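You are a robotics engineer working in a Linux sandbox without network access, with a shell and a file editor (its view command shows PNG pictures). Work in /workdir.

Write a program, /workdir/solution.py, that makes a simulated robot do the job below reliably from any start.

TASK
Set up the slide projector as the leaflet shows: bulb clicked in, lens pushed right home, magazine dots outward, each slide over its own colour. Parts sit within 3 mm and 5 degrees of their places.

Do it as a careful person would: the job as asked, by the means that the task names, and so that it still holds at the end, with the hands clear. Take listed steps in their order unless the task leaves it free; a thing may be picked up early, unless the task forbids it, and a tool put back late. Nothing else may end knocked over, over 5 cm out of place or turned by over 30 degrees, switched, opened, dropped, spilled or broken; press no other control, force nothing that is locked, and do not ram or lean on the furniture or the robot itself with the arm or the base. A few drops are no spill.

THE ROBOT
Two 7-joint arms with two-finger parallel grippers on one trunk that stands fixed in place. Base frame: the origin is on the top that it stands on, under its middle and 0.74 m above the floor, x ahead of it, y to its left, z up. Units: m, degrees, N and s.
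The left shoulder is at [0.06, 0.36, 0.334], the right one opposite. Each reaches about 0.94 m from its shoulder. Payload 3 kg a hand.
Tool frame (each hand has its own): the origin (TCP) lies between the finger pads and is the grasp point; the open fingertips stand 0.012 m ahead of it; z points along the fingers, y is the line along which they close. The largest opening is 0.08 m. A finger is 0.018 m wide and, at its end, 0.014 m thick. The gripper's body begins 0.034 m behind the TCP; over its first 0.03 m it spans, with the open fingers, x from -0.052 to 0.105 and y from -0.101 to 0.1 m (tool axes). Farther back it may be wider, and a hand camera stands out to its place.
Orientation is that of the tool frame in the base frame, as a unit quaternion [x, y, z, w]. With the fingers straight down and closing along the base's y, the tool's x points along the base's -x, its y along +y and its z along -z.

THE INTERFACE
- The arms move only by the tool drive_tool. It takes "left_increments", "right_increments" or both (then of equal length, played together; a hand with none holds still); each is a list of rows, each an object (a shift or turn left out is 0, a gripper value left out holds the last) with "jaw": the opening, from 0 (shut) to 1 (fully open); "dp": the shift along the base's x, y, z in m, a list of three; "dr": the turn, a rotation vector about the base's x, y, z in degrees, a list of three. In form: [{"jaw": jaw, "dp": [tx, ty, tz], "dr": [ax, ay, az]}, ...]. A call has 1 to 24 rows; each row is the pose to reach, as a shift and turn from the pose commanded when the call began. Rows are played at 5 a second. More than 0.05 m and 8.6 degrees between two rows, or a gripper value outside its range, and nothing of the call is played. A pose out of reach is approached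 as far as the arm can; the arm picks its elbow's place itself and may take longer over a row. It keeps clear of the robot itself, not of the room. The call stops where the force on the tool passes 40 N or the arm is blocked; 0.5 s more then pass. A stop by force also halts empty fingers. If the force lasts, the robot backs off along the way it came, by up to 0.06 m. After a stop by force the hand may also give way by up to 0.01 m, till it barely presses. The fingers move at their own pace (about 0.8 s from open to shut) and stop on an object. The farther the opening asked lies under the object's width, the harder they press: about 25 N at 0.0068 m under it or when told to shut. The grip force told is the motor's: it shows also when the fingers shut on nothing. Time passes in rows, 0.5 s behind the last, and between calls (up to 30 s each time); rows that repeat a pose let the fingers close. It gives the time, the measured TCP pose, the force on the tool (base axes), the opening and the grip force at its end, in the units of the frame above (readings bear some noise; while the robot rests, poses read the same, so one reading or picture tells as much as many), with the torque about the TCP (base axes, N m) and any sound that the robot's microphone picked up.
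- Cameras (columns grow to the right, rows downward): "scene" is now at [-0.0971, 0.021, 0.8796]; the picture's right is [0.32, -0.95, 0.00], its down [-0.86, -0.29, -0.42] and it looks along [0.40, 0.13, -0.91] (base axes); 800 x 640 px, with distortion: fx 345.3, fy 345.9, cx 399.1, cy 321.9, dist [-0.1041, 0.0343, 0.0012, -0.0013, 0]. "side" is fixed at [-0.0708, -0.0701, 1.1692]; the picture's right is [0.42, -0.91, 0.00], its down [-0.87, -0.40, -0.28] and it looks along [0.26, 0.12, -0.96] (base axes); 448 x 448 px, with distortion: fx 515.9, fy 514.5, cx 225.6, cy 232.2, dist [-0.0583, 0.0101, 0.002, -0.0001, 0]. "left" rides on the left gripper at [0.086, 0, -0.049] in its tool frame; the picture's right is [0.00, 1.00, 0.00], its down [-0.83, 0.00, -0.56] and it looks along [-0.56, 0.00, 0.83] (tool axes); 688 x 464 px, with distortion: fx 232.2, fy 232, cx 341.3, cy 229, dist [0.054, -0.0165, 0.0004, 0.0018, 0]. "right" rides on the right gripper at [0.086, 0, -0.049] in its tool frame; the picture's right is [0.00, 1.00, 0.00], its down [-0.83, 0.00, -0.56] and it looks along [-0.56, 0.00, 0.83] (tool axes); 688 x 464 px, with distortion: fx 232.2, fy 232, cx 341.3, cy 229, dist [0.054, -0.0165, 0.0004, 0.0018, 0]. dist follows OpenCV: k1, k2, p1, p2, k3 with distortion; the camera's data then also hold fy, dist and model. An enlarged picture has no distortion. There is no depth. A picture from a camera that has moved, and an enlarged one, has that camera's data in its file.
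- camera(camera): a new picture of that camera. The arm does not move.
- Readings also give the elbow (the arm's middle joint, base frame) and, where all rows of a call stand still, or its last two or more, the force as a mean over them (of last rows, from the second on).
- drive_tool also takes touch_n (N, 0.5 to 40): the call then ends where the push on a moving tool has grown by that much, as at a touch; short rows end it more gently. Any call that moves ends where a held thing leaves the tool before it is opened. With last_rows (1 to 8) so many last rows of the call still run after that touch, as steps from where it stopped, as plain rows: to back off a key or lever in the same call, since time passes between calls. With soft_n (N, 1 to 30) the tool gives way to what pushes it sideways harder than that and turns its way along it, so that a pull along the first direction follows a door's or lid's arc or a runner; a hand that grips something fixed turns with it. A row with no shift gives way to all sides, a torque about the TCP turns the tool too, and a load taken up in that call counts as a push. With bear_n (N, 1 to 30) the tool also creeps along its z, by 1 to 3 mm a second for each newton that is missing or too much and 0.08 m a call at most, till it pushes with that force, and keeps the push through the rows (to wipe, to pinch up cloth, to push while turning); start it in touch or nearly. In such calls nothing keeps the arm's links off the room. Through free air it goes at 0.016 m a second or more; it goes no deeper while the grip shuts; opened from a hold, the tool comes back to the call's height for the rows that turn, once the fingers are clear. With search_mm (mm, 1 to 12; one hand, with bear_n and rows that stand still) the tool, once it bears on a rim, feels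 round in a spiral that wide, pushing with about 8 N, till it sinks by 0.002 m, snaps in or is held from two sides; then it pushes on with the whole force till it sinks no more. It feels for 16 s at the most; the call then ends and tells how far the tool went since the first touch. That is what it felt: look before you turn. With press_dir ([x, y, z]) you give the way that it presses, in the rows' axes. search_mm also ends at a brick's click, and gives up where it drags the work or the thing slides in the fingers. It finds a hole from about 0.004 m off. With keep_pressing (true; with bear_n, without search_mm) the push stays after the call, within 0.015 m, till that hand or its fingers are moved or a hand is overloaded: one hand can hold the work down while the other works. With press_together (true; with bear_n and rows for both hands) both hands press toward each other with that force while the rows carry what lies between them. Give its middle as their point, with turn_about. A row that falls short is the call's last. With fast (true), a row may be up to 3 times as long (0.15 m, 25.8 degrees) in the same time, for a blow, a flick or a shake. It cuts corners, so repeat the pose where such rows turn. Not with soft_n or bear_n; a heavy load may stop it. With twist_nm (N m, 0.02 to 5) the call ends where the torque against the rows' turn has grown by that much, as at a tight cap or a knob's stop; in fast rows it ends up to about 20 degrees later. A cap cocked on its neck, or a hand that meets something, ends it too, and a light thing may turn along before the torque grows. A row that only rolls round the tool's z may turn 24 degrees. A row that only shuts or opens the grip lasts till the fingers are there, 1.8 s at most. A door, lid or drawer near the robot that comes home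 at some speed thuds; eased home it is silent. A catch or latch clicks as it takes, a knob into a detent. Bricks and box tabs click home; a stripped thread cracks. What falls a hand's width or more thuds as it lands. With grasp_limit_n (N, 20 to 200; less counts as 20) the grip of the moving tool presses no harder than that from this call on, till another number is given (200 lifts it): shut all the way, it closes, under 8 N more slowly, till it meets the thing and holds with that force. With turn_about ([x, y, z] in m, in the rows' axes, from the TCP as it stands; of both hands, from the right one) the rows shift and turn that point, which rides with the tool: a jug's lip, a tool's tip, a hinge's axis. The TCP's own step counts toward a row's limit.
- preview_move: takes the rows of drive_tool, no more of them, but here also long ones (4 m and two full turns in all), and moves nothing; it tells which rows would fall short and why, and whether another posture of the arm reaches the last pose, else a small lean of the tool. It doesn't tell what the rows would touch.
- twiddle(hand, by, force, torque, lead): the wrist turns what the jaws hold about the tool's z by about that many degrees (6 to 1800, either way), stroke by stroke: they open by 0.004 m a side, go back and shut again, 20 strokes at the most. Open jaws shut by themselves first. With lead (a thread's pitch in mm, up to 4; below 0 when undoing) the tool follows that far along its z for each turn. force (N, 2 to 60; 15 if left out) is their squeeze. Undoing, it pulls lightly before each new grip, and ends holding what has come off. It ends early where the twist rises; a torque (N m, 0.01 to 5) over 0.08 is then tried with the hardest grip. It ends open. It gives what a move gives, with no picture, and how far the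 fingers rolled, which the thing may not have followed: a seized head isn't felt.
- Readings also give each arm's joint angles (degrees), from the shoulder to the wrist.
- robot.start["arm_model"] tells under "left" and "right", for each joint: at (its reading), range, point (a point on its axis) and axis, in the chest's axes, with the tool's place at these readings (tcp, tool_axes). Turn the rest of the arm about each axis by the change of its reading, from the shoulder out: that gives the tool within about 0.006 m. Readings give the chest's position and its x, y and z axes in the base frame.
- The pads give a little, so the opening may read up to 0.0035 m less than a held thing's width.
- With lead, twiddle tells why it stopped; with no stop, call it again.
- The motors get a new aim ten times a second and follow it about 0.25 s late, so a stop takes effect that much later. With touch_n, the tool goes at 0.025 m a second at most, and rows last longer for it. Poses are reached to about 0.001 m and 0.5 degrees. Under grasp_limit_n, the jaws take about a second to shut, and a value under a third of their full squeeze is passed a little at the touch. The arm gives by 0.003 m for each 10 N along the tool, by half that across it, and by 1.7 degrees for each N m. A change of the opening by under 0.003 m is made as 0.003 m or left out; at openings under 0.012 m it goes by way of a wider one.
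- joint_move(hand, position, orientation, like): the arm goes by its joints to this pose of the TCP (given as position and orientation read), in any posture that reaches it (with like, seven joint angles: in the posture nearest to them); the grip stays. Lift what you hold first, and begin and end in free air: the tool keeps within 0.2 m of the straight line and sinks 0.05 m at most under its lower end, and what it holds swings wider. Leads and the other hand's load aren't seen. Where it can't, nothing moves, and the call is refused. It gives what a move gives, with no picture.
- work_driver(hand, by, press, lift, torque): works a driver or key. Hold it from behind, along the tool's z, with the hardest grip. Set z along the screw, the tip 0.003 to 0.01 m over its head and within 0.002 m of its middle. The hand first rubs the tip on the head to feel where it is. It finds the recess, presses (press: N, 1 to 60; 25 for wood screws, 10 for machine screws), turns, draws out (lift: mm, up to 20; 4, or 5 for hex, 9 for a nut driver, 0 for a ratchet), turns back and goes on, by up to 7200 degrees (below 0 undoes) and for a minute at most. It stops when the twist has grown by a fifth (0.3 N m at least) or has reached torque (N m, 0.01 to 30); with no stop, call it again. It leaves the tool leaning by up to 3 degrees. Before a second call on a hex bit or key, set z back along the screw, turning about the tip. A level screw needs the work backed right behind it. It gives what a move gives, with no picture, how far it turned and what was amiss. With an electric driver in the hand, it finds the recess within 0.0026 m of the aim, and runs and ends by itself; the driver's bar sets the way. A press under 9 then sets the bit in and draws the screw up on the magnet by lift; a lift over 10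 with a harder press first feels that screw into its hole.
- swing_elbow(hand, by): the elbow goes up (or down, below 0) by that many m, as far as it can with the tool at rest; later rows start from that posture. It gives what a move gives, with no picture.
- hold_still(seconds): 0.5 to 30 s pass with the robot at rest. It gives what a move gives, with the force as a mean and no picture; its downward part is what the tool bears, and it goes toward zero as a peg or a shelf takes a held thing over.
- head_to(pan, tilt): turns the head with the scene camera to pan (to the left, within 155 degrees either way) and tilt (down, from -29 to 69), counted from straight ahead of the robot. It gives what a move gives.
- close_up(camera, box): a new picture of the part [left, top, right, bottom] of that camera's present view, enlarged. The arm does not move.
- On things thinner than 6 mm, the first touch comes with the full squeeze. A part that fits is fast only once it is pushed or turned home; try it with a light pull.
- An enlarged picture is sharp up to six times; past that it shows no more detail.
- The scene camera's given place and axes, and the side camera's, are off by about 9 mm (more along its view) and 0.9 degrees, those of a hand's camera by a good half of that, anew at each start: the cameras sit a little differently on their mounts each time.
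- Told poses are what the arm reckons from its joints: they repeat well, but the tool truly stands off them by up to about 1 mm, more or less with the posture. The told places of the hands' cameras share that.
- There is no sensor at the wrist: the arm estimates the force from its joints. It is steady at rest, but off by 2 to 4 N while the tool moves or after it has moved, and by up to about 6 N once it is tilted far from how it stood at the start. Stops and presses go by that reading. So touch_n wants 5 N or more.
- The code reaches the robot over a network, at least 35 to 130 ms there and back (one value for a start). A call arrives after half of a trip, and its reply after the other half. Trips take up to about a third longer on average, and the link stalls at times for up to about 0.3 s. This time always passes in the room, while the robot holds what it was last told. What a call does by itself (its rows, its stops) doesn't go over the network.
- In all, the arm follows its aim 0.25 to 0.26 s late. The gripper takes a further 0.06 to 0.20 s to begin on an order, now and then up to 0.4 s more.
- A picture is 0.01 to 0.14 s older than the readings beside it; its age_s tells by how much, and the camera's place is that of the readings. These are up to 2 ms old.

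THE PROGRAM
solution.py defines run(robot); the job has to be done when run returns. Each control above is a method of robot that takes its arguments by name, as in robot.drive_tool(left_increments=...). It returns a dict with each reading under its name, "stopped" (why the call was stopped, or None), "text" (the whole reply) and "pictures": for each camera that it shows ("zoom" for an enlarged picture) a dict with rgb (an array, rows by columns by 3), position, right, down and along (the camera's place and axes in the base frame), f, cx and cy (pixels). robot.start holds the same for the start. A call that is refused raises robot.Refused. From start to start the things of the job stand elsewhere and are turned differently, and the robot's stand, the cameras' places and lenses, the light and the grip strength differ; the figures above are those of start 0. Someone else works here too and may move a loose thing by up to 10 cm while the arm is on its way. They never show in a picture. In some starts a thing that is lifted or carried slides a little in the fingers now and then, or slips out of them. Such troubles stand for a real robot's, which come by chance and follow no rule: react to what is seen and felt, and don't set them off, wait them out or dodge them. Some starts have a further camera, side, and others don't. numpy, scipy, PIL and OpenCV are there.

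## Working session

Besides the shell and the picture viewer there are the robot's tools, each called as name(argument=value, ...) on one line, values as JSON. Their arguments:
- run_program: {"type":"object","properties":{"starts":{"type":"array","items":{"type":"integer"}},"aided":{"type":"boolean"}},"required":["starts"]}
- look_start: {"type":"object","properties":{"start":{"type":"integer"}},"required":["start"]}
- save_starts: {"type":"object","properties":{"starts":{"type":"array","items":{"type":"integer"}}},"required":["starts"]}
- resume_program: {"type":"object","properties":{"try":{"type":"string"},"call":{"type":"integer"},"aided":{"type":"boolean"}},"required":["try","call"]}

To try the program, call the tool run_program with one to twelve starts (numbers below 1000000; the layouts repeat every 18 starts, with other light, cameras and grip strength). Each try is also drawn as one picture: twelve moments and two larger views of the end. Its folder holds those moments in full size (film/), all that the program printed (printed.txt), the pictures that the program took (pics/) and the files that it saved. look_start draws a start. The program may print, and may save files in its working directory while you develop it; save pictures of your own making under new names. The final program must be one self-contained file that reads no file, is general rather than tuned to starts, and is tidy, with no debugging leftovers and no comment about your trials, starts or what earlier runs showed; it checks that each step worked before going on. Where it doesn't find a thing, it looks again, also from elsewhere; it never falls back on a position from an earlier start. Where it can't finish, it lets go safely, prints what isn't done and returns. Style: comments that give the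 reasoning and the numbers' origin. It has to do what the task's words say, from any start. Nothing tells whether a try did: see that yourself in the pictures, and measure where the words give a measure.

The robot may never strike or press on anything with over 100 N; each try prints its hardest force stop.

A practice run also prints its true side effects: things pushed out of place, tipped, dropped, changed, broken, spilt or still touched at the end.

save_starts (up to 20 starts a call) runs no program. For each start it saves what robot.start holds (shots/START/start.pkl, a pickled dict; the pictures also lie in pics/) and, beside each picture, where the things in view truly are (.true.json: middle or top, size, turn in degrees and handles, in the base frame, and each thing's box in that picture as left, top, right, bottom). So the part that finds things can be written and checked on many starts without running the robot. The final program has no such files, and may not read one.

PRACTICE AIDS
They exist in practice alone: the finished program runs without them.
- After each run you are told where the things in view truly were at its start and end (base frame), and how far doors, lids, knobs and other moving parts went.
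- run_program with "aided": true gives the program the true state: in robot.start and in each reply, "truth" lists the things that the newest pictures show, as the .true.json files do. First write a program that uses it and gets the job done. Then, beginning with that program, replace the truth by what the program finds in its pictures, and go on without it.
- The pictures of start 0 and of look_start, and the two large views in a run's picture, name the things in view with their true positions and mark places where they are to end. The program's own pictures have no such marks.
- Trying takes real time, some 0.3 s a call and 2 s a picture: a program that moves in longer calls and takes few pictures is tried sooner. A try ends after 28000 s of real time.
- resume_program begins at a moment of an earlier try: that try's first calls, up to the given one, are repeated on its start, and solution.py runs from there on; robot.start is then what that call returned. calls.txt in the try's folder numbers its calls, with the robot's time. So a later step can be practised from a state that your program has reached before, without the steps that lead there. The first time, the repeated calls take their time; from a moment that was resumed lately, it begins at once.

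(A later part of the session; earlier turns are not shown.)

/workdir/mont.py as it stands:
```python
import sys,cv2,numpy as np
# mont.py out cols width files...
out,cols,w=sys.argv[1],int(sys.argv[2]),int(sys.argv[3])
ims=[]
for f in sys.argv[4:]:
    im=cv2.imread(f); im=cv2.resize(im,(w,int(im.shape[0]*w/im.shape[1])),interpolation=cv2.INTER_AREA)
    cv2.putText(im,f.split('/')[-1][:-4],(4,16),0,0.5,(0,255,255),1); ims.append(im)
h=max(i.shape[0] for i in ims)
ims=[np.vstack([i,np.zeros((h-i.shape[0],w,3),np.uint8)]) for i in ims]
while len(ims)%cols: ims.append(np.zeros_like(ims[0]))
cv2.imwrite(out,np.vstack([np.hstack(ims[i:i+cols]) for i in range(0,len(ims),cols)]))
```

```bash
cd /workdir; cat lg.sh; grep -n "install\|Setback" runs/027_start0/log.txt | head -60; echo; cat runs/027_start2/log.txt | cut -c1-260 | head -90
```

```text
#!/bin/bash
# lg.sh run from to
sed -n "$2,$3p" runs/$1/log.txt | sed -e 's/ (the readings are from after the stop)//; s/; the commanded pose is now the measured one//; s/  */ /g' | cut -c1-${4:-170}
10:== install bulb t 39 real 45
36:== install condenser t 120 real 92
60:== install heat filter t 199 real 137
77:== install cover t 260 real 170
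95:== install lens t 315 real 215
111:== install magazine t 381 real 256
133:== install white slide t 461 real 307
148:== install yellow slide t 507 real 342
163:== install green slide t 551 real 377
177:== install red slide t 604 real 415
190:== install blue slide t 647 real 449
206:== install blue slide t 691 real 483
210:Setback: the blue slide isn't where it was.
217:== install blue slide t 714 real 505
224:Setback: no hand has room to take the blue slide.
230:== install blue slide t 737 real 526
235:Setback: the fingers missed the blue slide.
241:== install blue slide t 779 real 552
267:== install blue slide t 874 real 615
274:Setback: no hand has room to take the blue slide.
280:== install blue slide t 900 real 637
288:Setback: the blue slide isn't where it was.
295:== install blue slide t 940 real 679
299:Setback: the blue slide isn't where it was.
306:== install blue slide t 968 real 702
310:Setback: the blue slide isn't where it was.
317:== install blue slide t 995 real 726
322:Setback: the blue slide isn't where it was.
330:== install blue slide t 1018 real 750
337:Setback: no hand has room to take the blue slide.
343:== install blue slide t 1046 real 771
349:Setback: the blue slide isn't where it was.
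364:== install magazine t 1107 real 815
370:== install blue slide t 1119 real 824
375:Setback: the blue slide isn't where it was.
385:== install blue slide t 1154 real 860
392:Setback: no hand has room to take the blue slide.

   calibrate -> left True [ 83.8   0.  -49.9]
   calibrate -> right True [ 83.1   1.5 -45.6]
  recover  t 14 real 6
  survey  t 15 real 6
   overview -> True
  look_out heat filter t 15 real 34
    f001_heat_filter climb5 w0.097 found 0.57 share 1.00 moved [ 0.2 -0.7 -2.3] [ 0.   0.4 -0.1] vs truth [-2.1 -1.5 -2.3]
    f002_condenser climb5 w0.308 found 0.62 share 1.00 moved [-0.5  0.5 -3.3] [   1.2   -2.5 -179.8] vs truth [-1.8 -2.3 -3.3]
    f003_bulb climb5 w0.027 found 0.60 share 1.00 moved [ 0.5  1.  -0.2] [ -0.   -0.  -12.8] vs truth [-1.6 -0.3 -0.2]
   survey -> leaflet [653 188   0]; projector [270 219   2] d2; cover [406 549   1] d2; magazine [ 508 -189    2] d3; lens [464  83  17] d8; red slide [168 -85  28] d1; blue slide [ 160 -120   27] d2; yellow slide [183 -12  28] d2; green slide [176 -49  29] d1
== install bulb t 32 real 41
  inspect projector t 32 real 41
    f004_projector refine found 0.36 share 1.00 moved [ 0.1  0.6 -0.3] [-0.   0.1 -0.1] vs truth [-0.8  1.   1.8]
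   plan_pick -> bulb 8.87 left grip w28 c3.7 visit 3.5 [-40.  14. -31. 158.  13.  63.  -6.]
    f005_bulb refine found 0.59 share 1.00 moved [1.5 0.6 0.2] [-0.1  0.  -3.2] vs truth [-0.1  0.3  0.1]
   grasp -> width 27.1
    f006_bulb check_hold found 0.15 share 0.83 moved [-0.8  0.   0.6] [-0.1  0.5  0.1] vs truth [-1.1 -1.8  7.9]
    f007_bulb climb15 w0.403 found 0.67 share 0.78 moved [-1.5 -0.2  3.8] [  0.1 -33.7  -0.5] vs truth [-0.3  0.2 -0.6]
  set_down bulb t 53 real 56
Setback: there is no room to set the bulb down.
  recover  t 53 real 62
  survey  t 53 real 62
   overview -> True
   survey -> leaflet [653 188   0]; projector [270 220   2] d2; cover [406 549   1] d2; magazine [ 508 -189    2] d3; lens [464  83  17] d8; red slide [168 -85  28] d1; blue slide [ 160 -120   27] d2; yellow slide [183 -12  28] d2; green slide [176 -49  29] d1
== install bulb t 64 real 72
    f008_bulb check_hold found 0.75 share 0.78 moved [ 0.8  0.1 -0.6] [-0.2 -0.5 -0.1] vs truth [-0.7 -0.1 -0.2]
  set_down bulb t 64 real 75
      > drive_tool 82.7 stopped in row 14 (left hand): TOUCH
    f009_bulb refine found 0.75 share 1.00 moved [ 0.3 -1.7 -7.2] [ 0.5 -0.6 -0. ] vs truth [1.3 0.3 0.4]
   plan_pick -> bulb 2.65 right grip w28 c0.0 visit 1.5 [  49.    2.    2.  155.   -0.   22. -101.]
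    f010_bulb refine found 0.80 share 1.00 moved [-0.4 -1.2 -0. ] [-1.1  0.1 -0. ] vs truth [ 0.9 -0.9  0.3]
   grasp -> width 27.1
    f011_bulb check_hold found 0.82 share 0.78 moved [-0.1 -0.2 -0.3] [ 0.1 -0.5 -0. ] vs truth [1.1 0.4 0.2]
  put_in bulb visit 1.4 [  62.   41.    7.   85.   -6.   54. -176.] t 110 real 99
    f012_bulb check_hold found 0.69 share 0.78 moved [-0.1 -0.2 -0.2] [ 0.1 -0.4  0. ] vs truth [0.1 1.1 0.4]
    f013_projector check_home found 0.57 share 0.59 moved [ 1.5 -1.3 -2.2] [-0.1 -0.   0.5] vs truth [ 0.8 -0.2 -0.4]
    f014_bulb check_hold found 0.71 share 0.78 moved [ 0.  -0.2 -0.4] [ 0.3 -0.4 -0. ] vs truth [0.1 1.1 0.8]
    f015_projector check_home found 0.56 share 0.43 moved [-0.4 -0.2 -0.2] [-0.  -0.   0.1] vs truth [ 0.4 -0.4 -0.6]
      > drive_tool 127.6 stopped in row 9 (right hand): TOUCH
      > drive_tool 130.6 heard: snap
      > drive_tool 130.6 stopped in row 12 (right hand): TOUCH
   push_home -> True off [-0.6  0.6  0.9] force [1.8, -1.5, 0.5]
    f016_projector check_home found 0.56 share 0.74 moved [ 0.6 -0.2 -0. ] [-0. -0. -0.] vs truth [ 1.  -0.6 -0.6]
    f017_bulb put_in found 0.64 share 0.94 moved [-0.1  0.   0.6] [ 0.6 -0.2  0. ] vs truth [-0.5 -0.  -0.4]
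== install condenser t 135 real 119
   plan_pick -> condenser inf None None None
  clear_way condenser t 135 real 120
   plan_pick -> condenser inf None None None
   plan_pick -> condenser inf None None None
Setback: no hand has room to take the condenser.
  recover  t 135 real 123
  survey  t 135 real 123
   overview -> True
   survey -> leaflet [653 188   0]; projector [272 218  -1] d1; cover [406 549   1] d2; magazine [ 508 -189    2] d3; lens [464  83  17] d8; red slide [168 -85  28] d1; blue slide [ 160 -120   27] d2; yellow slide [183 -12  28] d2; green slide [176 -49  29] d1
== install condenser t 148 real 132
   plan_pick -> condenser inf None None None
  clear_way condenser t 148 real 133
   plan_pick -> condenser inf None None None
   plan_pick -> condenser inf None None None
Setback: no hand has room to take the condenser.
  recover  t 148 real 135
  survey  t 148 real 135
   overview -> True
   survey -> leaflet [653 188   0]; projector [272 218  -1] d1; cover [406 549   1] d2; magazine [ 508 -189    2] d3; lens [464  83  17] d8; red slide [168 -85  28] d1; blue slide [ 160 -120   27] d2; yellow slide [183 -12  28] d2; green slide [176 -49  29] d1
== install condenser t 148 real 143
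   plan_pick -> condenser inf None None None
  clear_way condenser t 148 real 143
   plan_pick -> condenser inf None None None
   plan_pick -> condenser inf None None None
Setback: no hand has room to take the condenser.
  recover  t 148 real 146
  survey  t 148 real 146
   overview -> True
   survey -> leaflet [653 188   0]; projector [272 218  -1] d1; cover [406 549   1] d2; magazine [ 508 -189    2] d3; lens [464  83  17] d8; red slide [168 -85  28] d1; blue slide [ 160 -120   27] d2; yellow slide [183 -12  28] d2; green slide [176 -49  29] d1
== install condenser t 148 real 153
   plan_pick -> condenser inf None None None
  clear_way condenser t 148 real 154
   plan_pick -> condenser inf None None None
   plan_pick -> condenser inf None None None
Setback: no hand has room to take the condenser.
  recover  t 148 real 157
  survey  t 148 real 157
   overview -> True
   survey -> leaflet [653 188   0]; projector [272 218  -1] d1; cover [406 549   1] d2; magazine [ 508 -189    2] d3; lens [464  83  17] d8; red slide [168 -85  28] d1; blue slide [ 160 -120   27] d2; yellow slide [183 -12  28] d2; green slide [176 -49  29] d1
== install condenser t 148 real 165
   plan_pick -> condenser inf None None None
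  clear_way condenser t 148 real 166
   plan_pick -> condenser inf None None None
   plan_pick -> condenser inf None None None
Setback: no hand has room to take the condenser.
```

```bash
cd /workdir; cat src/plan.py src/kit.py
```

```text
# ---------------------------------------------------------------- choosing hands, grips and postures
Visit = namedtuple("Visit", "cost poses angles choice")  # the tool's way, the posture to begin in, what was chosen
NOWHERE = Visit(np.inf, None, None, None)
PARK = np.array([20, -35, -62, 135, -25, 65, -40.0])  # out to the side, where the arm hides little of the table
HOVER = 0.075  # from this far back, the hand's camera has a part in the middle of its picture
HANDOVER_COST, RELAY_COST = 6.0, 11.0  # for a change of grip: from hand to hand, or by way of the table


def sampled(poses, step=0.012):
    return [poses[0]] + [between(a, b, s) for a, b in zip(poses, poses[1:])
                         for s in np.linspace(0, 1, int(apart(a, b)[0] / step) + 2)[1:]]


class Planner:
    """Knows where the things are, and finds ways for the hands among them."""

    def __init__(self, rig):
        self.rig = rig
        self.kit, self.steps = make_kit()
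        self.walls = room_boxes((0, -0.6), (0.645, 0.6))  # about a small table, until the true one has been seen
        self.unseen = []  # boxes that stand for things not yet found
        self.racks = {}  # for each slide or glass, the stretch of rack that it was found in
        self.bare = np.zeros((0, 2))  # points of the table with nothing near them
        self.failures = []  # (hand, tool pose) where something didn't work

    def frame(self, part):
        if part.holder is None:
            return SAME
        return self.rig.tool(part.holder) if part.holder in OTHER else self.where(part.holder)

    def where(self, part):
        return self.frame(part) @ part.T

    def note(self, part, T, holder):
        """The part is now at T, with this holder."""
        part.holder = holder
        part.T = squared(inv(self.frame(part)) @ T)

    def known(self):
        """The things whose place is known."""
        def located(part):
            return part.T is not None and (not isinstance(part.holder, Part) or located(part.holder))
        return [part for part in self.kit.values() if located(part)]

    def load(self, hand):
        return [part for part in self.steps if part.holder == hand]

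    def hull(self, hand):
        """The hand's boxes with those of its load."""
        return hand_boxes(self.rig.width(hand)) + [b for part in self.load(hand) for b in placed(part.T, part.boxes)]

    def boxes(self, without=()):
        standing = [part for part in self.known() if part.holder not in OTHER and part not in without]
        return (self.walls + self.unseen + list(self.racks.values())
                + [b for part in standing for b in placed(self.where(part), part.boxes)])

    def space(self, hand, without=(), other_angles=PARK):
        return Space(hand, self.boxes(without), other_angles, self.hull(OTHER[hand]))

    def best_visit(self, space, ways, hull, limit=np.inf):
        """The cheapest of these ways (cost, tool poses, choice) that the hand has room for."""
        if not ways:
            return NOWHERE
        clear = []
        gaps, lows = space.tool_gap(np.array([poses[-1] for _, poses, _ in ways]), hull)
        for (cost, poses, choice), gap, low in zip(ways, gaps, lows):
            if gap > 0.001 and low > 0.0005 and cost < limit:
                gap = space.tool_gap(np.array(sampled(poses)), hull)[0].min()
                for hand, T in self.failures:
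                    distance, angle = apart(T, poses[-1])
                    cost += 4 * (hand == space.hand and distance < 0.015) * max(1 - angle / 40, 0)
                clear.append((cost + narrowness(gap, 0.001, 0.012), poses, choice))
        cost, index, angles = space.best_posture([way[:2] for way in clear], hull, self.rig.angles(space.hand), limit)
        return NOWHERE if index is None else Visit(cost, clear[index][1], angles, clear[index][2])

    def pick_visit(self, space, part, T, grip, limit=np.inf):
        """How a hand takes the part if it lies at T; the choice is (the tool in the part's frame, the opening)."""
        ways = [(0.0, [tool @ shift(z=-HOVER), tool], roll @ grip.T)
                for roll in part.rolls for tool in [T @ roll @ grip.T] if tool[2, 2] < -0.3]
        best = NOWHERE
        for play, cost in ((0.016, 0.0), (0.007, 1.5)) if ways else ():
            opening = min(grip.width + play, 0.08)
            visit = self.best_visit(space, ways, hand_boxes(opening), min(limit, best.cost) - cost)
            if visit.poses:
                best = visit._replace(cost=visit.cost + cost, choice=(visit.choice, opening))
        return best

    def entry_poses(self, part, landing, held):
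        """The tool's way into the seat, for a part held at this pose."""
        last = part.seat @ landing @ inv(held)
        return [self.where(part.home) @ mm(*offset) @ last for offset in [*part.entry, O]]

    def seat_visit(self, hand, part, held, width, limit=np.inf):
        """How this hand puts the part in; the choice is the landing."""
        ways = []
        for cost, landing in part.landings:
            poses = self.entry_poses(part, landing, held)
            # A camera that ends up lower than the seat can't look into it.
            below = (self.where(part.home) @ part.seat)[2, 3] > (poses[-1] @ self.rig.mount[hand])[2, 3]
            ways.append((cost + 2.5 * below, poses, landing))
        return self.best_visit(self.space(hand, [part]), ways, hand_boxes(width + part.play), limit)

    @staticmethod
    def second_grips(part, held, width, grip):
        """Where a second hand has room for this grip beside the first: (cost, the tool in the part's frame)."""
        tools = np.array([held @ roll @ grip.T for roll in part.rolls])
        tools = tools[tools[:, 2, 2] < 0.45]  # the wrists need room too, so the hands come from well apart
        if not len(tools):
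            return []
        boxes, halves = stacked(hand_boxes(min(grip.width + 0.012, 0.08)))
        first = stacked(hand_boxes(width + 0.008))
        gaps = np.min([box_gap(tools[:, None] @ shift(z=-back) @ boxes, halves, *first) for back in (0, 0.02, 0.05)], 0)
        return [(narrowness(gap, 0.003, 0.012) + 2 * max(T[2, 2], 0), inv(held) @ T) for gap, T in zip(gaps, tools) if gap > 0.003]

    def onward(self, hand, part, grip, changes, known, limit=np.inf):
        """What it costs to get the part from this grip into its seat, with so many changes of grip at most."""
        key = hand, id(grip)
        if key not in known:
            known[key] = self.seat_visit(hand, part, inv(grip.T), grip.width).cost if part.seats_with(grip) else np.inf
        best = known[key]
        if changes and not isinstance(part, Plate):
            return min(best, RELAY_COST)
        for second in part.grips if changes else ():
            cost = HANDOVER_COST + second.cost
            if cost < min(best, limit):
                if (id(grip), id(second)) not in known:
                    room = self.second_grips(part, inv(grip.T), grip.width, second)
                    known[id(grip), id(second)] = min([c for c, _ in room], default=np.inf)
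                cost += known[id(grip), id(second)]
            if cost < min(best, limit):
                best = min(best, cost + self.onward(OTHER[hand], part, second, changes - 1, known, min(best, limit) - cost))
        return best

    def odd_grips(self, space, part):
        """Spare grips on a round part, moved at random to where there is more room.

        They may be askew by 10 degrees, since the closing fingers turn the part straight.
        """
        T, rng, found = self.where(part), np.random.default_rng(len(self.failures)), []
        for grip in part.spare if len(part.rolls) > 1 else ():
            hull = hand_boxes(min(grip.width + 0.007, 0.08))
            holds = np.array([roll @ grip.T for roll in part.rolls])
            gaps = np.minimum(*space.tool_gap(T @ holds, hull))
            for hold in holds[np.argsort(-gaps)[:2]] if gaps.max() > -0.008 else ():
                errors = rng.uniform(-1, 1, (60, 6)) * [0.002, 0, 0.002, *np.radians([6, 6, 10])]
                tries = hold @ np.array([twist(error) for error in errors])
                gaps = np.minimum(*space.tool_gap(T @ tries, hull))
                found.append((gaps.max(), Grip(tries[np.argmax(gaps)], grip.width, grip.cost + 1)))
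        return [grip for gap, grip in sorted(found, key=lambda entry: -entry[0])[:24] if gap > 0.001]

    def plan_pick(self, part, without=(), aside=False):
        """The cheapest way to take a part, to put it in or just aside: (cost, hand, grip, visit)."""
        best, known, picks = (np.inf, None, None, None), {}, {}
        spaces = {hand: self.space(hand, [part, *without]) for hand in OTHER}
        rounds = [(0, part.grips), (0, part.spare), (1, part.grips), (1, part.spare), (2, part.grips), (2, part.spare), (1, None)]
        for changes, some in rounds:
            if some is None:
                some = self.odd_grips(spaces["left"], part) if best[0] > RELAY_COST + 7 else []
            for grip, hand in itertools.product(sorted(some, key=lambda grip: grip.cost), OTHER):
                # No seat costs less than one, and that much is always to come.
                rest = 1 + changes * HANDOVER_COST if isinstance(part, Plate) else (
                    RELAY_COST if changes else 1 if some is part.grips else np.inf)
                room = best[0] - grip.cost - (0 if aside else rest)
                if not room > 0.5:
                    continue
                if (hand, id(grip)) not in picks:
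                    picks[hand, id(grip)] = self.pick_visit(spaces[hand], part, self.where(part), grip, room)
                visit = picks[hand, id(grip)]
                cost = grip.cost + visit.cost
                if visit.cost < room:
                    cost += 0 if aside else self.onward(hand, part, grip, changes, known, best[0] - cost)
                    if cost < best[0]:
                        best = (cost, hand, grip, visit)
        return best

    def plan_rest(self, part):
        """Where the hand puts its load down so that it can be taken anew; the choice is the part's pose there."""
        hand, held = part.holder, self.where(part)
        # It is put down in the stance nearest to how it is held.
        upright = max((stance @ roll for stance in part.stances for roll in part.rolls), key=lambda T: T[2, :3] @ held[2, :3])
        takers = sorted(((grip.cost + self.seat_visit(taker, part, inv(grip.T), grip.width).cost, taker, grip)
                         for taker in OTHER for grip in part.grips), key=lambda entry: entry[0])
        spaces = {taker: self.space(taker, [part]) for taker in OTHER}
        rng, best, count = np.random.default_rng(len(self.failures)), NOWHERE, 0
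        boxes, halves = stacked(part.boxes)
        for place in rng.permutation(self.bare)[:300]:
            T = shift(*place) @ turn("z", rng.uniform(0, 360)) @ upright
            if box_gap((T @ boxes)[None], halves, *spaces[hand].room)[0] < 0.04:
                continue
            tool = T @ inv(part.T)
            visit = self.best_visit(spaces[hand], [(0.0, [shift(z=0.06) @ tool, tool], T)],
                                    hand_boxes(min(part.grip.width + 0.01, 0.08)), min(best.cost, 8))
            if visit.poses:
                rest, count = 30, count + 1  # any place is better than none
                for cost, taker, grip in takers:
                    limit = min(rest, best.cost - visit.cost) - cost
                    rest = min(rest, cost + self.pick_visit(spaces[taker], part, T, grip, limit).cost) if limit > 0.5 else rest
                best = min(best, visit._replace(cost=visit.cost + rest), key=lambda visit: visit.cost)
                if best.cost < takers[0][0] + 2 + count / 5:
                    break
        return best

    def plan_handover(self, part):
        """Where the two hands meet: (cost, the taker's grip, the giver's visit, the taker's visit)."""
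        giver, taker = part.holder, OTHER[part.holder]
        options, known = [], {}
        for changes in range(2):
            for grip in part.grips if not options else ():
                room = self.second_grips(part, part.T, part.grip.width, grip)
                rest = grip.cost + self.onward(taker, part, grip, changes, known) if room else np.inf
                options += [(cost + rest, grip, T) for cost, T in room if rest < np.inf]
        best = (np.inf, None, None, None)
        for cost, grip, T in sorted(options, key=lambda option: option[0])[:30]:
            if cost + 3 > best[0]:
                break
            # The hands come from their own sides, and mostly from above, to a place in front of the robot.
            second = part.T @ T
            across = unit(Z - second[:3, 2])
            ahead = unit(np.cross(across, Z + second[:3, 2] + 0.01 * X))
            meeting = inv(pose(part.T[:3, 3], np.column_stack([ahead, across, np.cross(ahead, across)])))
            ways = []
            for place, heading, pitch in itertools.product(((0.33, 0, 0.24), (0.4, 0, 0.33)), (0, 35, -35), (20, -15, -50)):
                tool = pose(place) @ turn("z", heading) @ turn("y", pitch) @ turn("x" if giver == "left" else "y", 180) @ meeting
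                ways.append((strain(postures(taker, tool @ second, 10)).min(initial=np.inf), [tool], None))
            give = self.best_visit(self.space(giver), ways, self.hull(giver), best[0] - cost)
            if give.poses:
                tool, opening = give.poses[0] @ second, min(grip.width + 0.012, 0.08)
                take = self.best_visit(self.space(taker, (), give.angles), [(0.0, [tool @ shift(z=-HOVER), tool], (T, opening))],
                                       hand_boxes(opening))
                if cost + give.cost + take.cost / 2 < best[0]:
                    best = (cost + give.cost + take.cost / 2, grip, give, take)
        return best


# ---------------------------------------------------------------- how each part is held and where it goes
Grip = namedtuple("Grip", "T width cost")  # the tool in the part's frame, and the part's width there
PAD = 0.003  # the pads' middle lies this far ahead of the TCP, and 9 mm behind the fingertips
HALF_TURN = turn("z", 180)
ROUND_ABOUT = [turn("z", angle) for angle in range(0, 360, 12)]
COLOURS = ("red", "white", "blue", "yellow", "green")  # as the leaflet has them, from the projector's back
STEEP = (0, 10, -10, 20, -20, 29, -29, 40, -40, 52, -52)  # the camera meets the table at 30, the rear block at 53


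def mm(x=0.0, y=0.0, z=0.0):
    return shift(x / 1000, y / 1000, z / 1000)


def grips(at, closing, approach, width, leans=(0,), cost=0.0, pad=(0, 0)):
    """Grips on this point of a part, either way round, leaning about the closing line.

    The point lies in the pads' middle, or else so many mm off it along the tool's x and z.
    """
    return [Grip(pose(np.array(at) / 1000, np.column_stack([np.cross(y, approach), y, approach]))
                 @ turn("y", lean) @ mm(-pad[0], 0, -pad[1]) @ shift(z=-PAD), width / 1000, cost + (lean / 40) ** 2)
            for y in (closing, -closing) for lean in leans]


class Part:
    """A thing on the table, with the stances in which it may rest there, the usual one first.

    `least` is the share of its edges that a picture must show: true fits find more, and false ones less.
    `rolls` lists the turns that leave a round part as it was, `alike` those that the edges don't tell. `grips` serve to put a part in, `spare` ones only
    to get it out of a tight place. `seat` is its place in the frame of its `home`, and `entry` gives the offsets
    (mm) by which it gets there, from far to near. `landings` are the poses, relative to the seat, in which it
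    may be let go, each with a cost, and `play` is how far (m) the fingers open for that. It may be let go if it
    stops short by no more than `slack` (m).
    """

    def __init__(self, name, shape, boxes, least=0.5, stances=(SAME,), grips=(), spare=(), rolls=(SAME,),
                 alike=(SAME,), home=None, seat=None, entry=(), landings=None, play=0.008, slack=0.003):
        self.name, self.shape, self.boxes, self.least = name, shape, boxes, least
        self.stances, self.rolls, self.alike = list(stances), rolls, alike
        self.leans = []  # further stances, for a fallen part
        self.grips, self.spare = ([grip for grip in some if self.clears(grip)] for some in (grips, spare))
        self.home, self.seat, self.entry, self.play, self.slack = home, seat, entry, play, slack
        self.landings = landings or [(0.0, roll) for roll in rolls]
        self.holder = None  # the hand that holds it, or its home once it is put in
        self.T = None  # its pose, relative to the holder if it has one
        self.grip = None  # by which a hand holds it
        self.level = True  # whether it is known to stand in its usual stance
        self.sure = False  # whether a hand's camera has measured it where it stands
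        self.fast = False  # whether it was pushed home
        self.last = None  # where it was last known to be
        self.decoys = []  # places where it seemed to be, but wasn't

    def seats_with(self, grip):
        return any(grip is other for other in self.grips)

    def edge_on(self):
        return False

    def clears(self, grip):
        boxes, halves = stacked(HAND_BOXES)
        return box_gap((grip.T @ boxes)[None], halves, *stacked(self.boxes))[0] > 0.003


class Plate(Part):
    """A slide or glass. It goes in the way round that it stands in its rack, unless that is hard."""

    def __init__(self, name, colour, size, rounding, glass, by_faces, by_edges, **seating):
        thickness, side, self.pitch = size  # the pitch is that of the slots in its rack
        top, leans = side / 2 - 6, (0, 15, -15, 30, -30)  # the fingers' shanks then stay above its neighbours
        holds = grips((0, 0, top), X, -Z, thickness, leans, by_faces) + grips((0, 0, top - 4), Y, -Z, side, leans, by_edges)
        holds += grips((0, 0, -top), X, Z, thickness, (0,), by_faces + 2)
        spare = []
        for way in (1, -1):
            for slant in np.radians((-12, 0, 12, 24, 36, 48, 60, 72)):
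                holds += grips((0, way * top, top), X, -np.cos(slant) * Z - np.sin(slant) * way * Y, thickness, (0,), by_faces + 2)
            # If it lies flat, the fingertips take its edges just clear of the table.
            for closing in (Y, Z):
                spare += grips((way * (10 - thickness / 2), 0, 0), closing, -way * X, side, (0,), 6)
        # In its rack it stands 4 mm above the table.
        stances = [mm(z=side / 2 + 4), mm(z=thickness / 2) @ turn("y", 90)]
        super().__init__(name, plate_shape(colour, thickness, side, rounding, glass),
                         [box(-thickness / 2, thickness / 2, -side / 2, side / 2, -side / 2, side / 2)], 0.5, stances, holds, spare,
                         alike=[flip @ turn("x", angle) for flip in (SAME, HALF_TURN) for angle in range(0, 360, 90 if glass else 180)],
                         landings=[(0.0, SAME), (6.0, HALF_TURN)], play=0.005, slack=0.012, **seating)
        self.leans = [mm(z=side / 2 * np.cos(np.radians(lean)) + 4) @ turn("y", lean) for lean in (30, 60)]

    def seats_with(self, grip):
        return True

    def edge_on(self):
        """Whether a hand holds it by its faces."""
        return self.holder in OTHER and abs(self.T[1, 0]) > 0.9


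def make_kit():
    """All the things by name, the easiest to tell first, and the parts in the leaflet's order."""
    projector = Part("projector", projector_shape(), PROJECTOR_BOXES, 0.33)
    bulb = Part("bulb", bulb_shape(), [box(-14, 14, -14, 14, -17.6, 28.5), box(-8, 8, -8, 8, -28.5, -17.6)], 0.42,
                stances=[mm(z=14) @ turn("y", -90), mm(z=36.6)], rolls=ROUND_ABOUT,
                grips=grips((0, 0, 14), Y, -Z, 28) + grips((2, 0, 5), Y, -X, 28, (0, 12, -12, 25, -25, 45, -45), 1)
                + grips((4, 0, 12), Y, -X, 28, (52, -52), 2),
                spare=[grip for z, width in ((16, 28), (-5, 28), (-17, 25)) for grip in grips((3, 0, z), Y, -X, width, STEEP, 3)]
                + [grip for x in (0, 5, -5) for grip in grips(O, Z, -X, 57, (0,), 3, (x, 5))],
                home=projector, seat=mm(SOCKET_X, AXIS_Y, 87.3), entry=[(0, 0, 45), (0, 0, 16)])
    condenser, heat_filter = (
        Plate(name, colour, (thickness, 52, 44), 0.8, 20, 2, 0, home=projector, seat=mm(x, AXIS_Y, AXIS_Z), entry=[(0, 0, 68), (0, 0, 31)])
        for name, colour, thickness, x in (("condenser", "grey", 10, CONDENSER_X), ("heat filter", "jade", 5, FILTER_X)))
    cover = Part("cover", cover_shape(), [box(-62, 62, -40, 40, 0, 78), box(-25, 25, -7, 7, 78, 96)],
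                 grips=grips((0, 0, 89), Y, -Z, 14) + grips((0, 0, 92), Y, -Z, 14, (15, -15, 30, -30), 0.5)
                 + grips((0, 0, 89), X, -Z, 50, (0,), 1.5), spare=grips((0, 0, 92), X, -Z, 50, (15, -15, 30, -30), 3),
                 home=projector, seat=mm(-55, AXIS_Y, 50), entry=[(0, 0, 90), (0, 0, 74)], landings=[(0.0, SAME), (0.0, HALF_TURN)])
    lens = Part("lens", lens_shape(), [box(-18, 18, -18, 18, -36, 4), box(-23, 23, -23, 23, 4, 36)], 0.46,
                stances=[mm(z=23) @ turn("y", -90)], rolls=ROUND_ABOUT,
                grips=grips((2, 0, 21), Y, -X, 46, (0, 15, -15, 30, -30, 45, -45)),
                spare=grips((2, 0, -15), Y, -X, 36, STEEP, 3) + grips((2, 0, 0), Z, -X, 72, (0,), 4),
                home=projector, seat=mm(74, AXIS_Y, AXIS_Z) @ turn("y", 90), entry=[(48, 0, 45), (48, 0, 0), (44, 0, 0)])
    # The cover stands in the way of the hand's body, so the magazine lands on its outer edge, leaning outward.
    magazine = Part("magazine", magazine_shape(), [box(-59, 59, -29, 29, 0, 28)],
                    grips=grips((33, 0, 24), Y, -Z, 58, (0, 10, -10)) + grips((-25, 0, 22), Y, -Z, 58, (0, 25, -25), 3),
                    spare=[grip for x in (0, 30, -30) for grip in grips((x, 0, 20), Y, -Z, 58, (0, 20, -20, 40, -40), 3)]
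                    + [grip._replace(T=turn("x", lean) @ mm(0, 24 * np.sin(np.radians(lean))) @ grip.T) for lean in (8, -8)
                       for x in (33, -33) for grip in grips((x, 0, 24), Y, -Z, 58, (0,), 6)],
                    alike=(SAME, HALF_TURN), home=projector, seat=mm(0, TRAY_Y, 50), entry=[(0, 0, 60), (0, 0, 15)], play=0.009,
                    landings=[(lean / 8, mm(0, -28.6) @ turn("x", lean) @ mm(0, 29)) for lean in (7, 9, 11)])
    red, white, blue, yellow, green = slides = [
        Plate(colour + " slide", colour, (3, 50, 36), 1, 0, 0, 6, home=magazine, seat=mm(PITCH * (k - 2), 0, 29), entry=[(0, 0, 70), (0, 0, 29)])
        for k, colour in enumerate(COLOURS)]
    slope = np.degrees(np.arctan2(265, 148.5))
    leaflet = Part("leaflet", leaflet_shape(), placed(mm(0, -96.5) @ turn("x", slope), [box(-210, 210, 0, 304, -25, 3)])
                   + [box(-210, 210, -40, 100, 0, 95), box(-210, 210, 10, 100, 0, 190), box(-210, 210, 45, 100, 0, 268)])
    block = Part("lamp block", block_shape(), [box(-30, 30, -30, 30, 0, 19)])
    things = [leaflet, projector, cover, magazine, lens, red, blue, yellow, green, heat_filter, white, condenser, bulb, block]
    return {part.name: part for part in things}, [bulb, condenser, heat_filter, cover, lens, magazine, *slides]
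```

```bash
cd /workdir; ./lg.sh 027_start0 186 300 210; python3 mont.py v/a.png 3 600 runs/027_start2/f001*.jpg runs/027_start2/f002*.jpg runs/027_start2/o017.jpg
```

```text
 push_home -> True off [-0.2 -0.4 -1.4] force [0.9, -0.3, 2.1]
 f081_magazine check_home found 0.63 share 0.75 moved [-0.2 -0.1 0.3] [ 0. -0. 0.] vs truth [-0. -0.2 0.4]
 f082_red_slide put_in found 0.95 share 1.00 moved [-0.2 -0.3 -0.2] [-2.1 -0.2 0.5] vs truth [-0. -1. 0.2]
 plan_pick -> blue slide 13 left grip w3 c2.0 visit 1.0 [ 60. 23. 16. 122. -8. 37. -70.]
== install blue slide t 647 real 449
 plan_pick -> blue slide 13 left grip w3 c2.0 visit 1.0 [ 60. 23. 16. 122. -8. 37. -70.]
 f083_blue_slide refine found 0.86 share 0.60 moved [-0.9 -0.2 -0.1] [-0. -0. 0.5] vs truth [-1.8 -1.3 -1.2]
 grasp -> width 2.4
 put_in blue slide visit 10.0 [118. -45. -67. 166. -56. 52. 5.] t 666 real 458
 f084_magazine check_home found 0.75 share 0.70 moved [ 0.2 -0.1 0. ] [-0. 0. -0.1] vs truth [ 0.1 -0.3 0.5]
 f085_magazine check_home found 0.55 share 0.63 moved [-0. 0.1 -0.1] [-0. -0. 0.] vs truth [ 0.1 -0.2 0.4]
 > drive_tool 680.0 stopped in row 11 (left hand): TOUCH
 push_home -> True off [ 0.9 -0.5 11.9] force [-0.4, -1.8, 1.3]
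 f086_magazine check_home found 0.70 share 0.63 moved [ 0.4 1.7 -0.1] [-0. 0. 0.1] vs truth [-0.5 -0.4 0.3]
 f087_blue_slide put_in found 0.73 share 0.94 moved [-0.5 -2.1 1.9] [0.6 0.8 0.1] vs truth [-1.1 -2.6 -7.8]
 recover t 684 real 475
 survey t 684 real 475
 overview -> True
 f088_blue_slide confirm found 0.39 share 0.62 moved [ 0.9 -0.7 0. ] [ 0. 0. -1.7] vs truth [ 0.4 -1.2 -9.7]
 survey -> leaflet [595 55 1]; projector [215 152 0] d0; lamp block [210 495 0] d0
== install blue slide t 691 real 483
 inspect blue slide t 691 real 483
 f089_blue_slide refine found 0.47 share 0.45 moved [ 8.5 1.4 -0.1] [-0. 0. 0.] vs truth [ 7.9 0.9 -9.8]
 f090_blue_slide climb12 w0.048 found 0.85 share 0.30 moved [-4.9 -8.1 4. ] [ -3.9 -34.6 73.4] vs truth [-95.9 -27.1 -83.5]
Setback: the blue slide isn't where it was.
 recover t 703 real 492
 survey t 703 real 492
 overview -> True
 f091_blue_slide climb12 w0.075 found 0.90 share 0.78 moved [ 34.4 0.6 -57.6] [-80.2 3.7 -22.9] vs truth [ 1.6 -13. 10.4]
 survey -> leaflet [595 55 1]; projector [215 152 0] d0; blue slide [212 87 99] d17; lamp block [210 495 0] d0
 plan_pick -> blue slide inf None None None
== install blue slide t 714 real 505
 inspect blue slide t 714 real 505
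 f092_blue_slide refine found 0.29 share 0.72 moved [-1.8 0.9 -1.9] [ 4.4 1.6 -2.7] vs truth [ -0.2 -12.2 8.5]
 f093_blue_slide climb12 w0.014 found 0.62 share 0.84 moved [41.7 50.2 75.2] [-67.9 -22.9 116.4] vs truth [-2.1 -0.6 11.8]
 f094_blue_slide refine found 0.55 share 0.99 moved [2.1 0.3 3.9] [-0.7 -8.4 0.6] vs truth [-0. -0.3 15.7]
 plan_pick -> blue slide inf None None None
 clear_way blue slide t 726 real 518
Setback: no hand has room to take the blue slide.
 recover t 726 real 518
 survey t 726 real 518
 overview -> True
 survey -> leaflet [595 55 1]; projector [215 152 0] d0; blue slide [210 100 105] d16; lamp block [210 495 0] d0
 plan_pick -> blue slide inf None None None
== install blue slide t 737 real 526
 inspect blue slide t 737 real 526
 f095_blue_slide refine found 0.69 share 1.00 moved [-7.2 1.9 5.5] [ 1.6 6.3 -1.1] vs truth [-7.2 1.6 21.2]
 plan_pick -> blue slide 26.5 right grip w50 c6.0 visit 4.2 [ 55. 1. 18. 140. -1. 39. 80.]
 f096_blue_slide refine found 0.58 share 1.00 moved [-1.9 -2.6 1. ] [-0.1 1.1 -0.4] vs truth [-9.1 -1. 22.1]
Setback: the fingers missed the blue slide.
 recover t 772 real 544
 survey t 773 real 544
 overview -> True
 survey -> leaflet [595 55 1]; projector [215 152 0] d0; blue slide [201 99 111] d24; lamp block [210 495 0] d0
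 plan_pick -> blue slide 30 right grip w50 c6.0 visit 7.7 [ 48. 1. 24. 140. 1. 40. 79.]
== install blue slide t 779 real 552
 inspect blue slide t 779 real 552
 f097_blue_slide refine found 0.67 share 1.00 moved [ 8.6 10.5 -0.6] [-0.1 -1.4 0.6] vs truth [ 0.5 13.5 21.5]
 plan_pick -> blue slide 32.3 right grip w50 c6.0 visit 2.5 [ 49. 3. 24. 138. -3. 40. -9.]
 > unlike [ 12. -0. -12. -0. 1. -0. -0.]
 f098_blue_slide refine found 0.35 share 1.00 moved [-7.7 -2.5 1.6] [ 2.8 0.2 -0.4] vs truth [-7.3 11.1 23.1]
 f099_blue_slide climb12 w0.266 found 0.84 share 1.00 moved [-1.1 -5.7 6.4] [-85.2 9.9 0.5] vs truth [ -3.5 -21.4 24.4]
 f100_blue_slide refine found 0.79 share 1.00 moved [-0. 0.6 -1.3] [-1.7 0.2 -0.6] vs truth [ -3.6 -20.8 23. ]
 plan_pick -> blue slide 14.7 right grip w3 c2.0 visit 0.8 [ 55. 9. 18. 124. -6. 62. -6.]
 f101_blue_slide refine found 0.78 share 1.00 moved [0.6 2.2 0.1] [-0.4 -0.1 0.3] vs truth [ -2.9 -18.6 23.2]
 grasp -> width 1.9
 hand_over blue slide grip w3 c2.0 visit 3.2 [ 44. -15. -12. 139. 59. 57. -84.] visit 2.2 [ 25. -20. -4. 139. 55. 69. 95.] t 819 real 574
 f102_blue_slide hand_over found 0.63 share 0.64 moved [ 0.8 0. -0.3] [-0.1 -0.5 -0.4] vs truth [ -2.5 -28.7 -7. ]
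 grasp -> width 2.6
 put_in blue slide visit 5.6 [ 97. -13. -30. 155. -20. 59. -14.] t 843 real 587
 f103_magazine check_home found 0.81 share 0.61 moved [ 0.1 -0.1 -0.2] [-0. 0. 0.] vs truth [ 0.6 -0.6 0.1]
 f104_magazine check_home found 0.77 share 0.65 moved [-0.1 -0.3 0. ] [-0. 0. 0.1] vs truth [ 0.5 -0.9 0.1]
 > drive_tool 863.0 stopped in row 8 (left hand): TOUCH
 push_home -> True off [-0.3 0.1 0.1] force [0.5, -0.2, 1.5]
 f105_magazine check_home found 0.69 share 0.66 moved [-0.3 -1.6 0.1] [ 0. 0. -0.1] vs truth [ 0.1 -0.5 0.2]
 f106_blue_slide put_in found 0.93 share 1.00 moved [-0.5 1.2 0.6] [-0.7 -1.7 0. ] vs truth [-0.4 1.7 -9.2]
 recover t 867 real 607
 survey t 867 real 607
 overview -> True
 f107_blue_slide confirm found 0.31 share 0.69 moved [ 2.4 -0.6 0.1] [ 0. 0. -2.9] vs truth [ 2.5 -0. -9.7]
 survey -> leaflet [595 55 1]; projector [215 152 0] d0; lamp block [210 495 0] d0
== install blue slide t 874 real 615
 inspect blue slide t 874 real 615
 f108_blue_slide refine found 0.46 share 0.42 moved [ 8.2 -0.2 0. ] [-0. 0. 0.4] vs truth [ 8.3 0.4 -9.8]
 f109_blue_slide climb12 w0.019 found 0.59 share 0.87 moved [ 64.1 -11. 75.4] [ 49.2 -86.6 140.4] vs truth [ -3.7 -25.3 2.9]
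 f110_blue_slide refine found 0.60 share 0.91 moved [ 1.6 -0.5 -2.1] [-0.9 -2.4 0.8] vs truth [ -2. -25.7 0.8]
 plan_pick -> blue slide inf None None None
 clear_way blue slide t 886 real 630
Setback: no hand has room to take the blue slide.
 recover t 886 real 630
 survey t 886 real 630
 overview -> True
 survey -> leaflet [595 55 1]; projector [215 152 0] d0; blue slide [207 71 90] d26; lamp block [210 495 0] d0
 plan_pick -> blue slide inf None None None
== install blue slide t 900 real 637
 inspect blue slide t 900 real 637
 f111_blue_slide refine found 0.40 share 1.00 moved [ 3.1 -3.8 0.5] [11.4 -2.2 -4.5] vs truth [ 1.1 -29.5 1.3]
 f112_blue_slide climb12 w0.241 found 0.83 share 0.87 moved [14.3 5.6 -5.3] [ 23.1 -23.9 -3.8] vs truth [ 2.5 -9.4 12.7]
 f113_blue_slide refine found 0.59 share 0.88 moved [ 0.2 -1.5 0.1] [0.8 4.3 2.2] vs truth [ 2.7 -10.9 12.8]
 plan_pick -> blue slide 18.6 left grip w3 c2.0 visit 7.1 [ 30. -17. 52. 155. -13. 56. -16.]
 f114_blue_slide refine found 0.41 share 0.92 moved [-1.9 4.9 1.4] [-2.8 -1.2 1.8] vs truth [ 0.9 -6. 14.2]
 f115_blue_slide climb12 w0.085 found 0.96 share 0.24 moved [-0.1 0.1 -0.2] [ 0.2 -0.7 -0.2] vs truth [ 9.8 -19.4 -60.2]
Setback: the blue slide isn't where it was.
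 recover t 929 real 662
 survey t 929 real 662
 overview -> True
 f116_blue_slide climb12 w0.052 found 0.53 share 0.90 moved [ 17.1 4. -46.2] [ 17.8 -7.2 171. ] vs truth [-14.4 -9.8 21.8]
 survey -> leaflet [595 55 1]; projector [215 152 0] d0; blue slide [195 87 111] d28; lamp block [210 495 0] d0
 plan_pick -> blue slide 15.7 left grip w3 c2.0 visit 3.8 [ 34. -24. 26. 160. 21. 55. -65.]
== install blue slide t 940 real 679
 inspect blue slide t 940 real 679
 f117_blue_slide refine found 0.48 share 0.89 moved [ 1.2 -1.7 -7.5] [4.6 2.6 2. ] vs truth [-13.2 -11.5 14.3]
 f118_blue_slide climb12 w0.043 found 0.48 share 0.98 moved [-25.3 -7.5 88. ] [ 11.8 -11.5 -6.3] vs truth [-21. -6.9 15.5]
Setback: the blue slide isn't where it was.
 recover t 958 real 689
```

View /workdir/v/a.png

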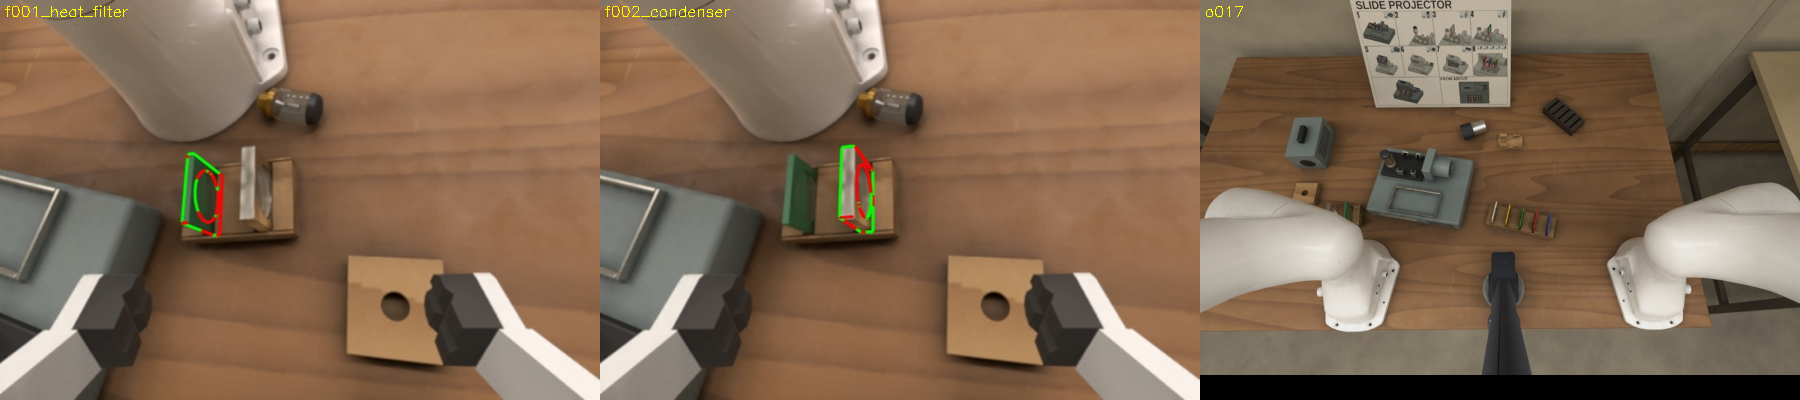

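```bash
cd /workdir; d=runs/027_start0; python3 mont.py v/a.png 4 480 $d/f085*.jpg $d/f086*.jpg $d/f087*.jpg $d/f089*.jpg $d/f094*.jpg $d/f099*.jpg $d/f101*.jpg $d/f102*.jpg $d/f104*.jpg $d/f106*.jpg $d/f108*.jpg $d/f112*.jpg
```

```text
(no output)
```

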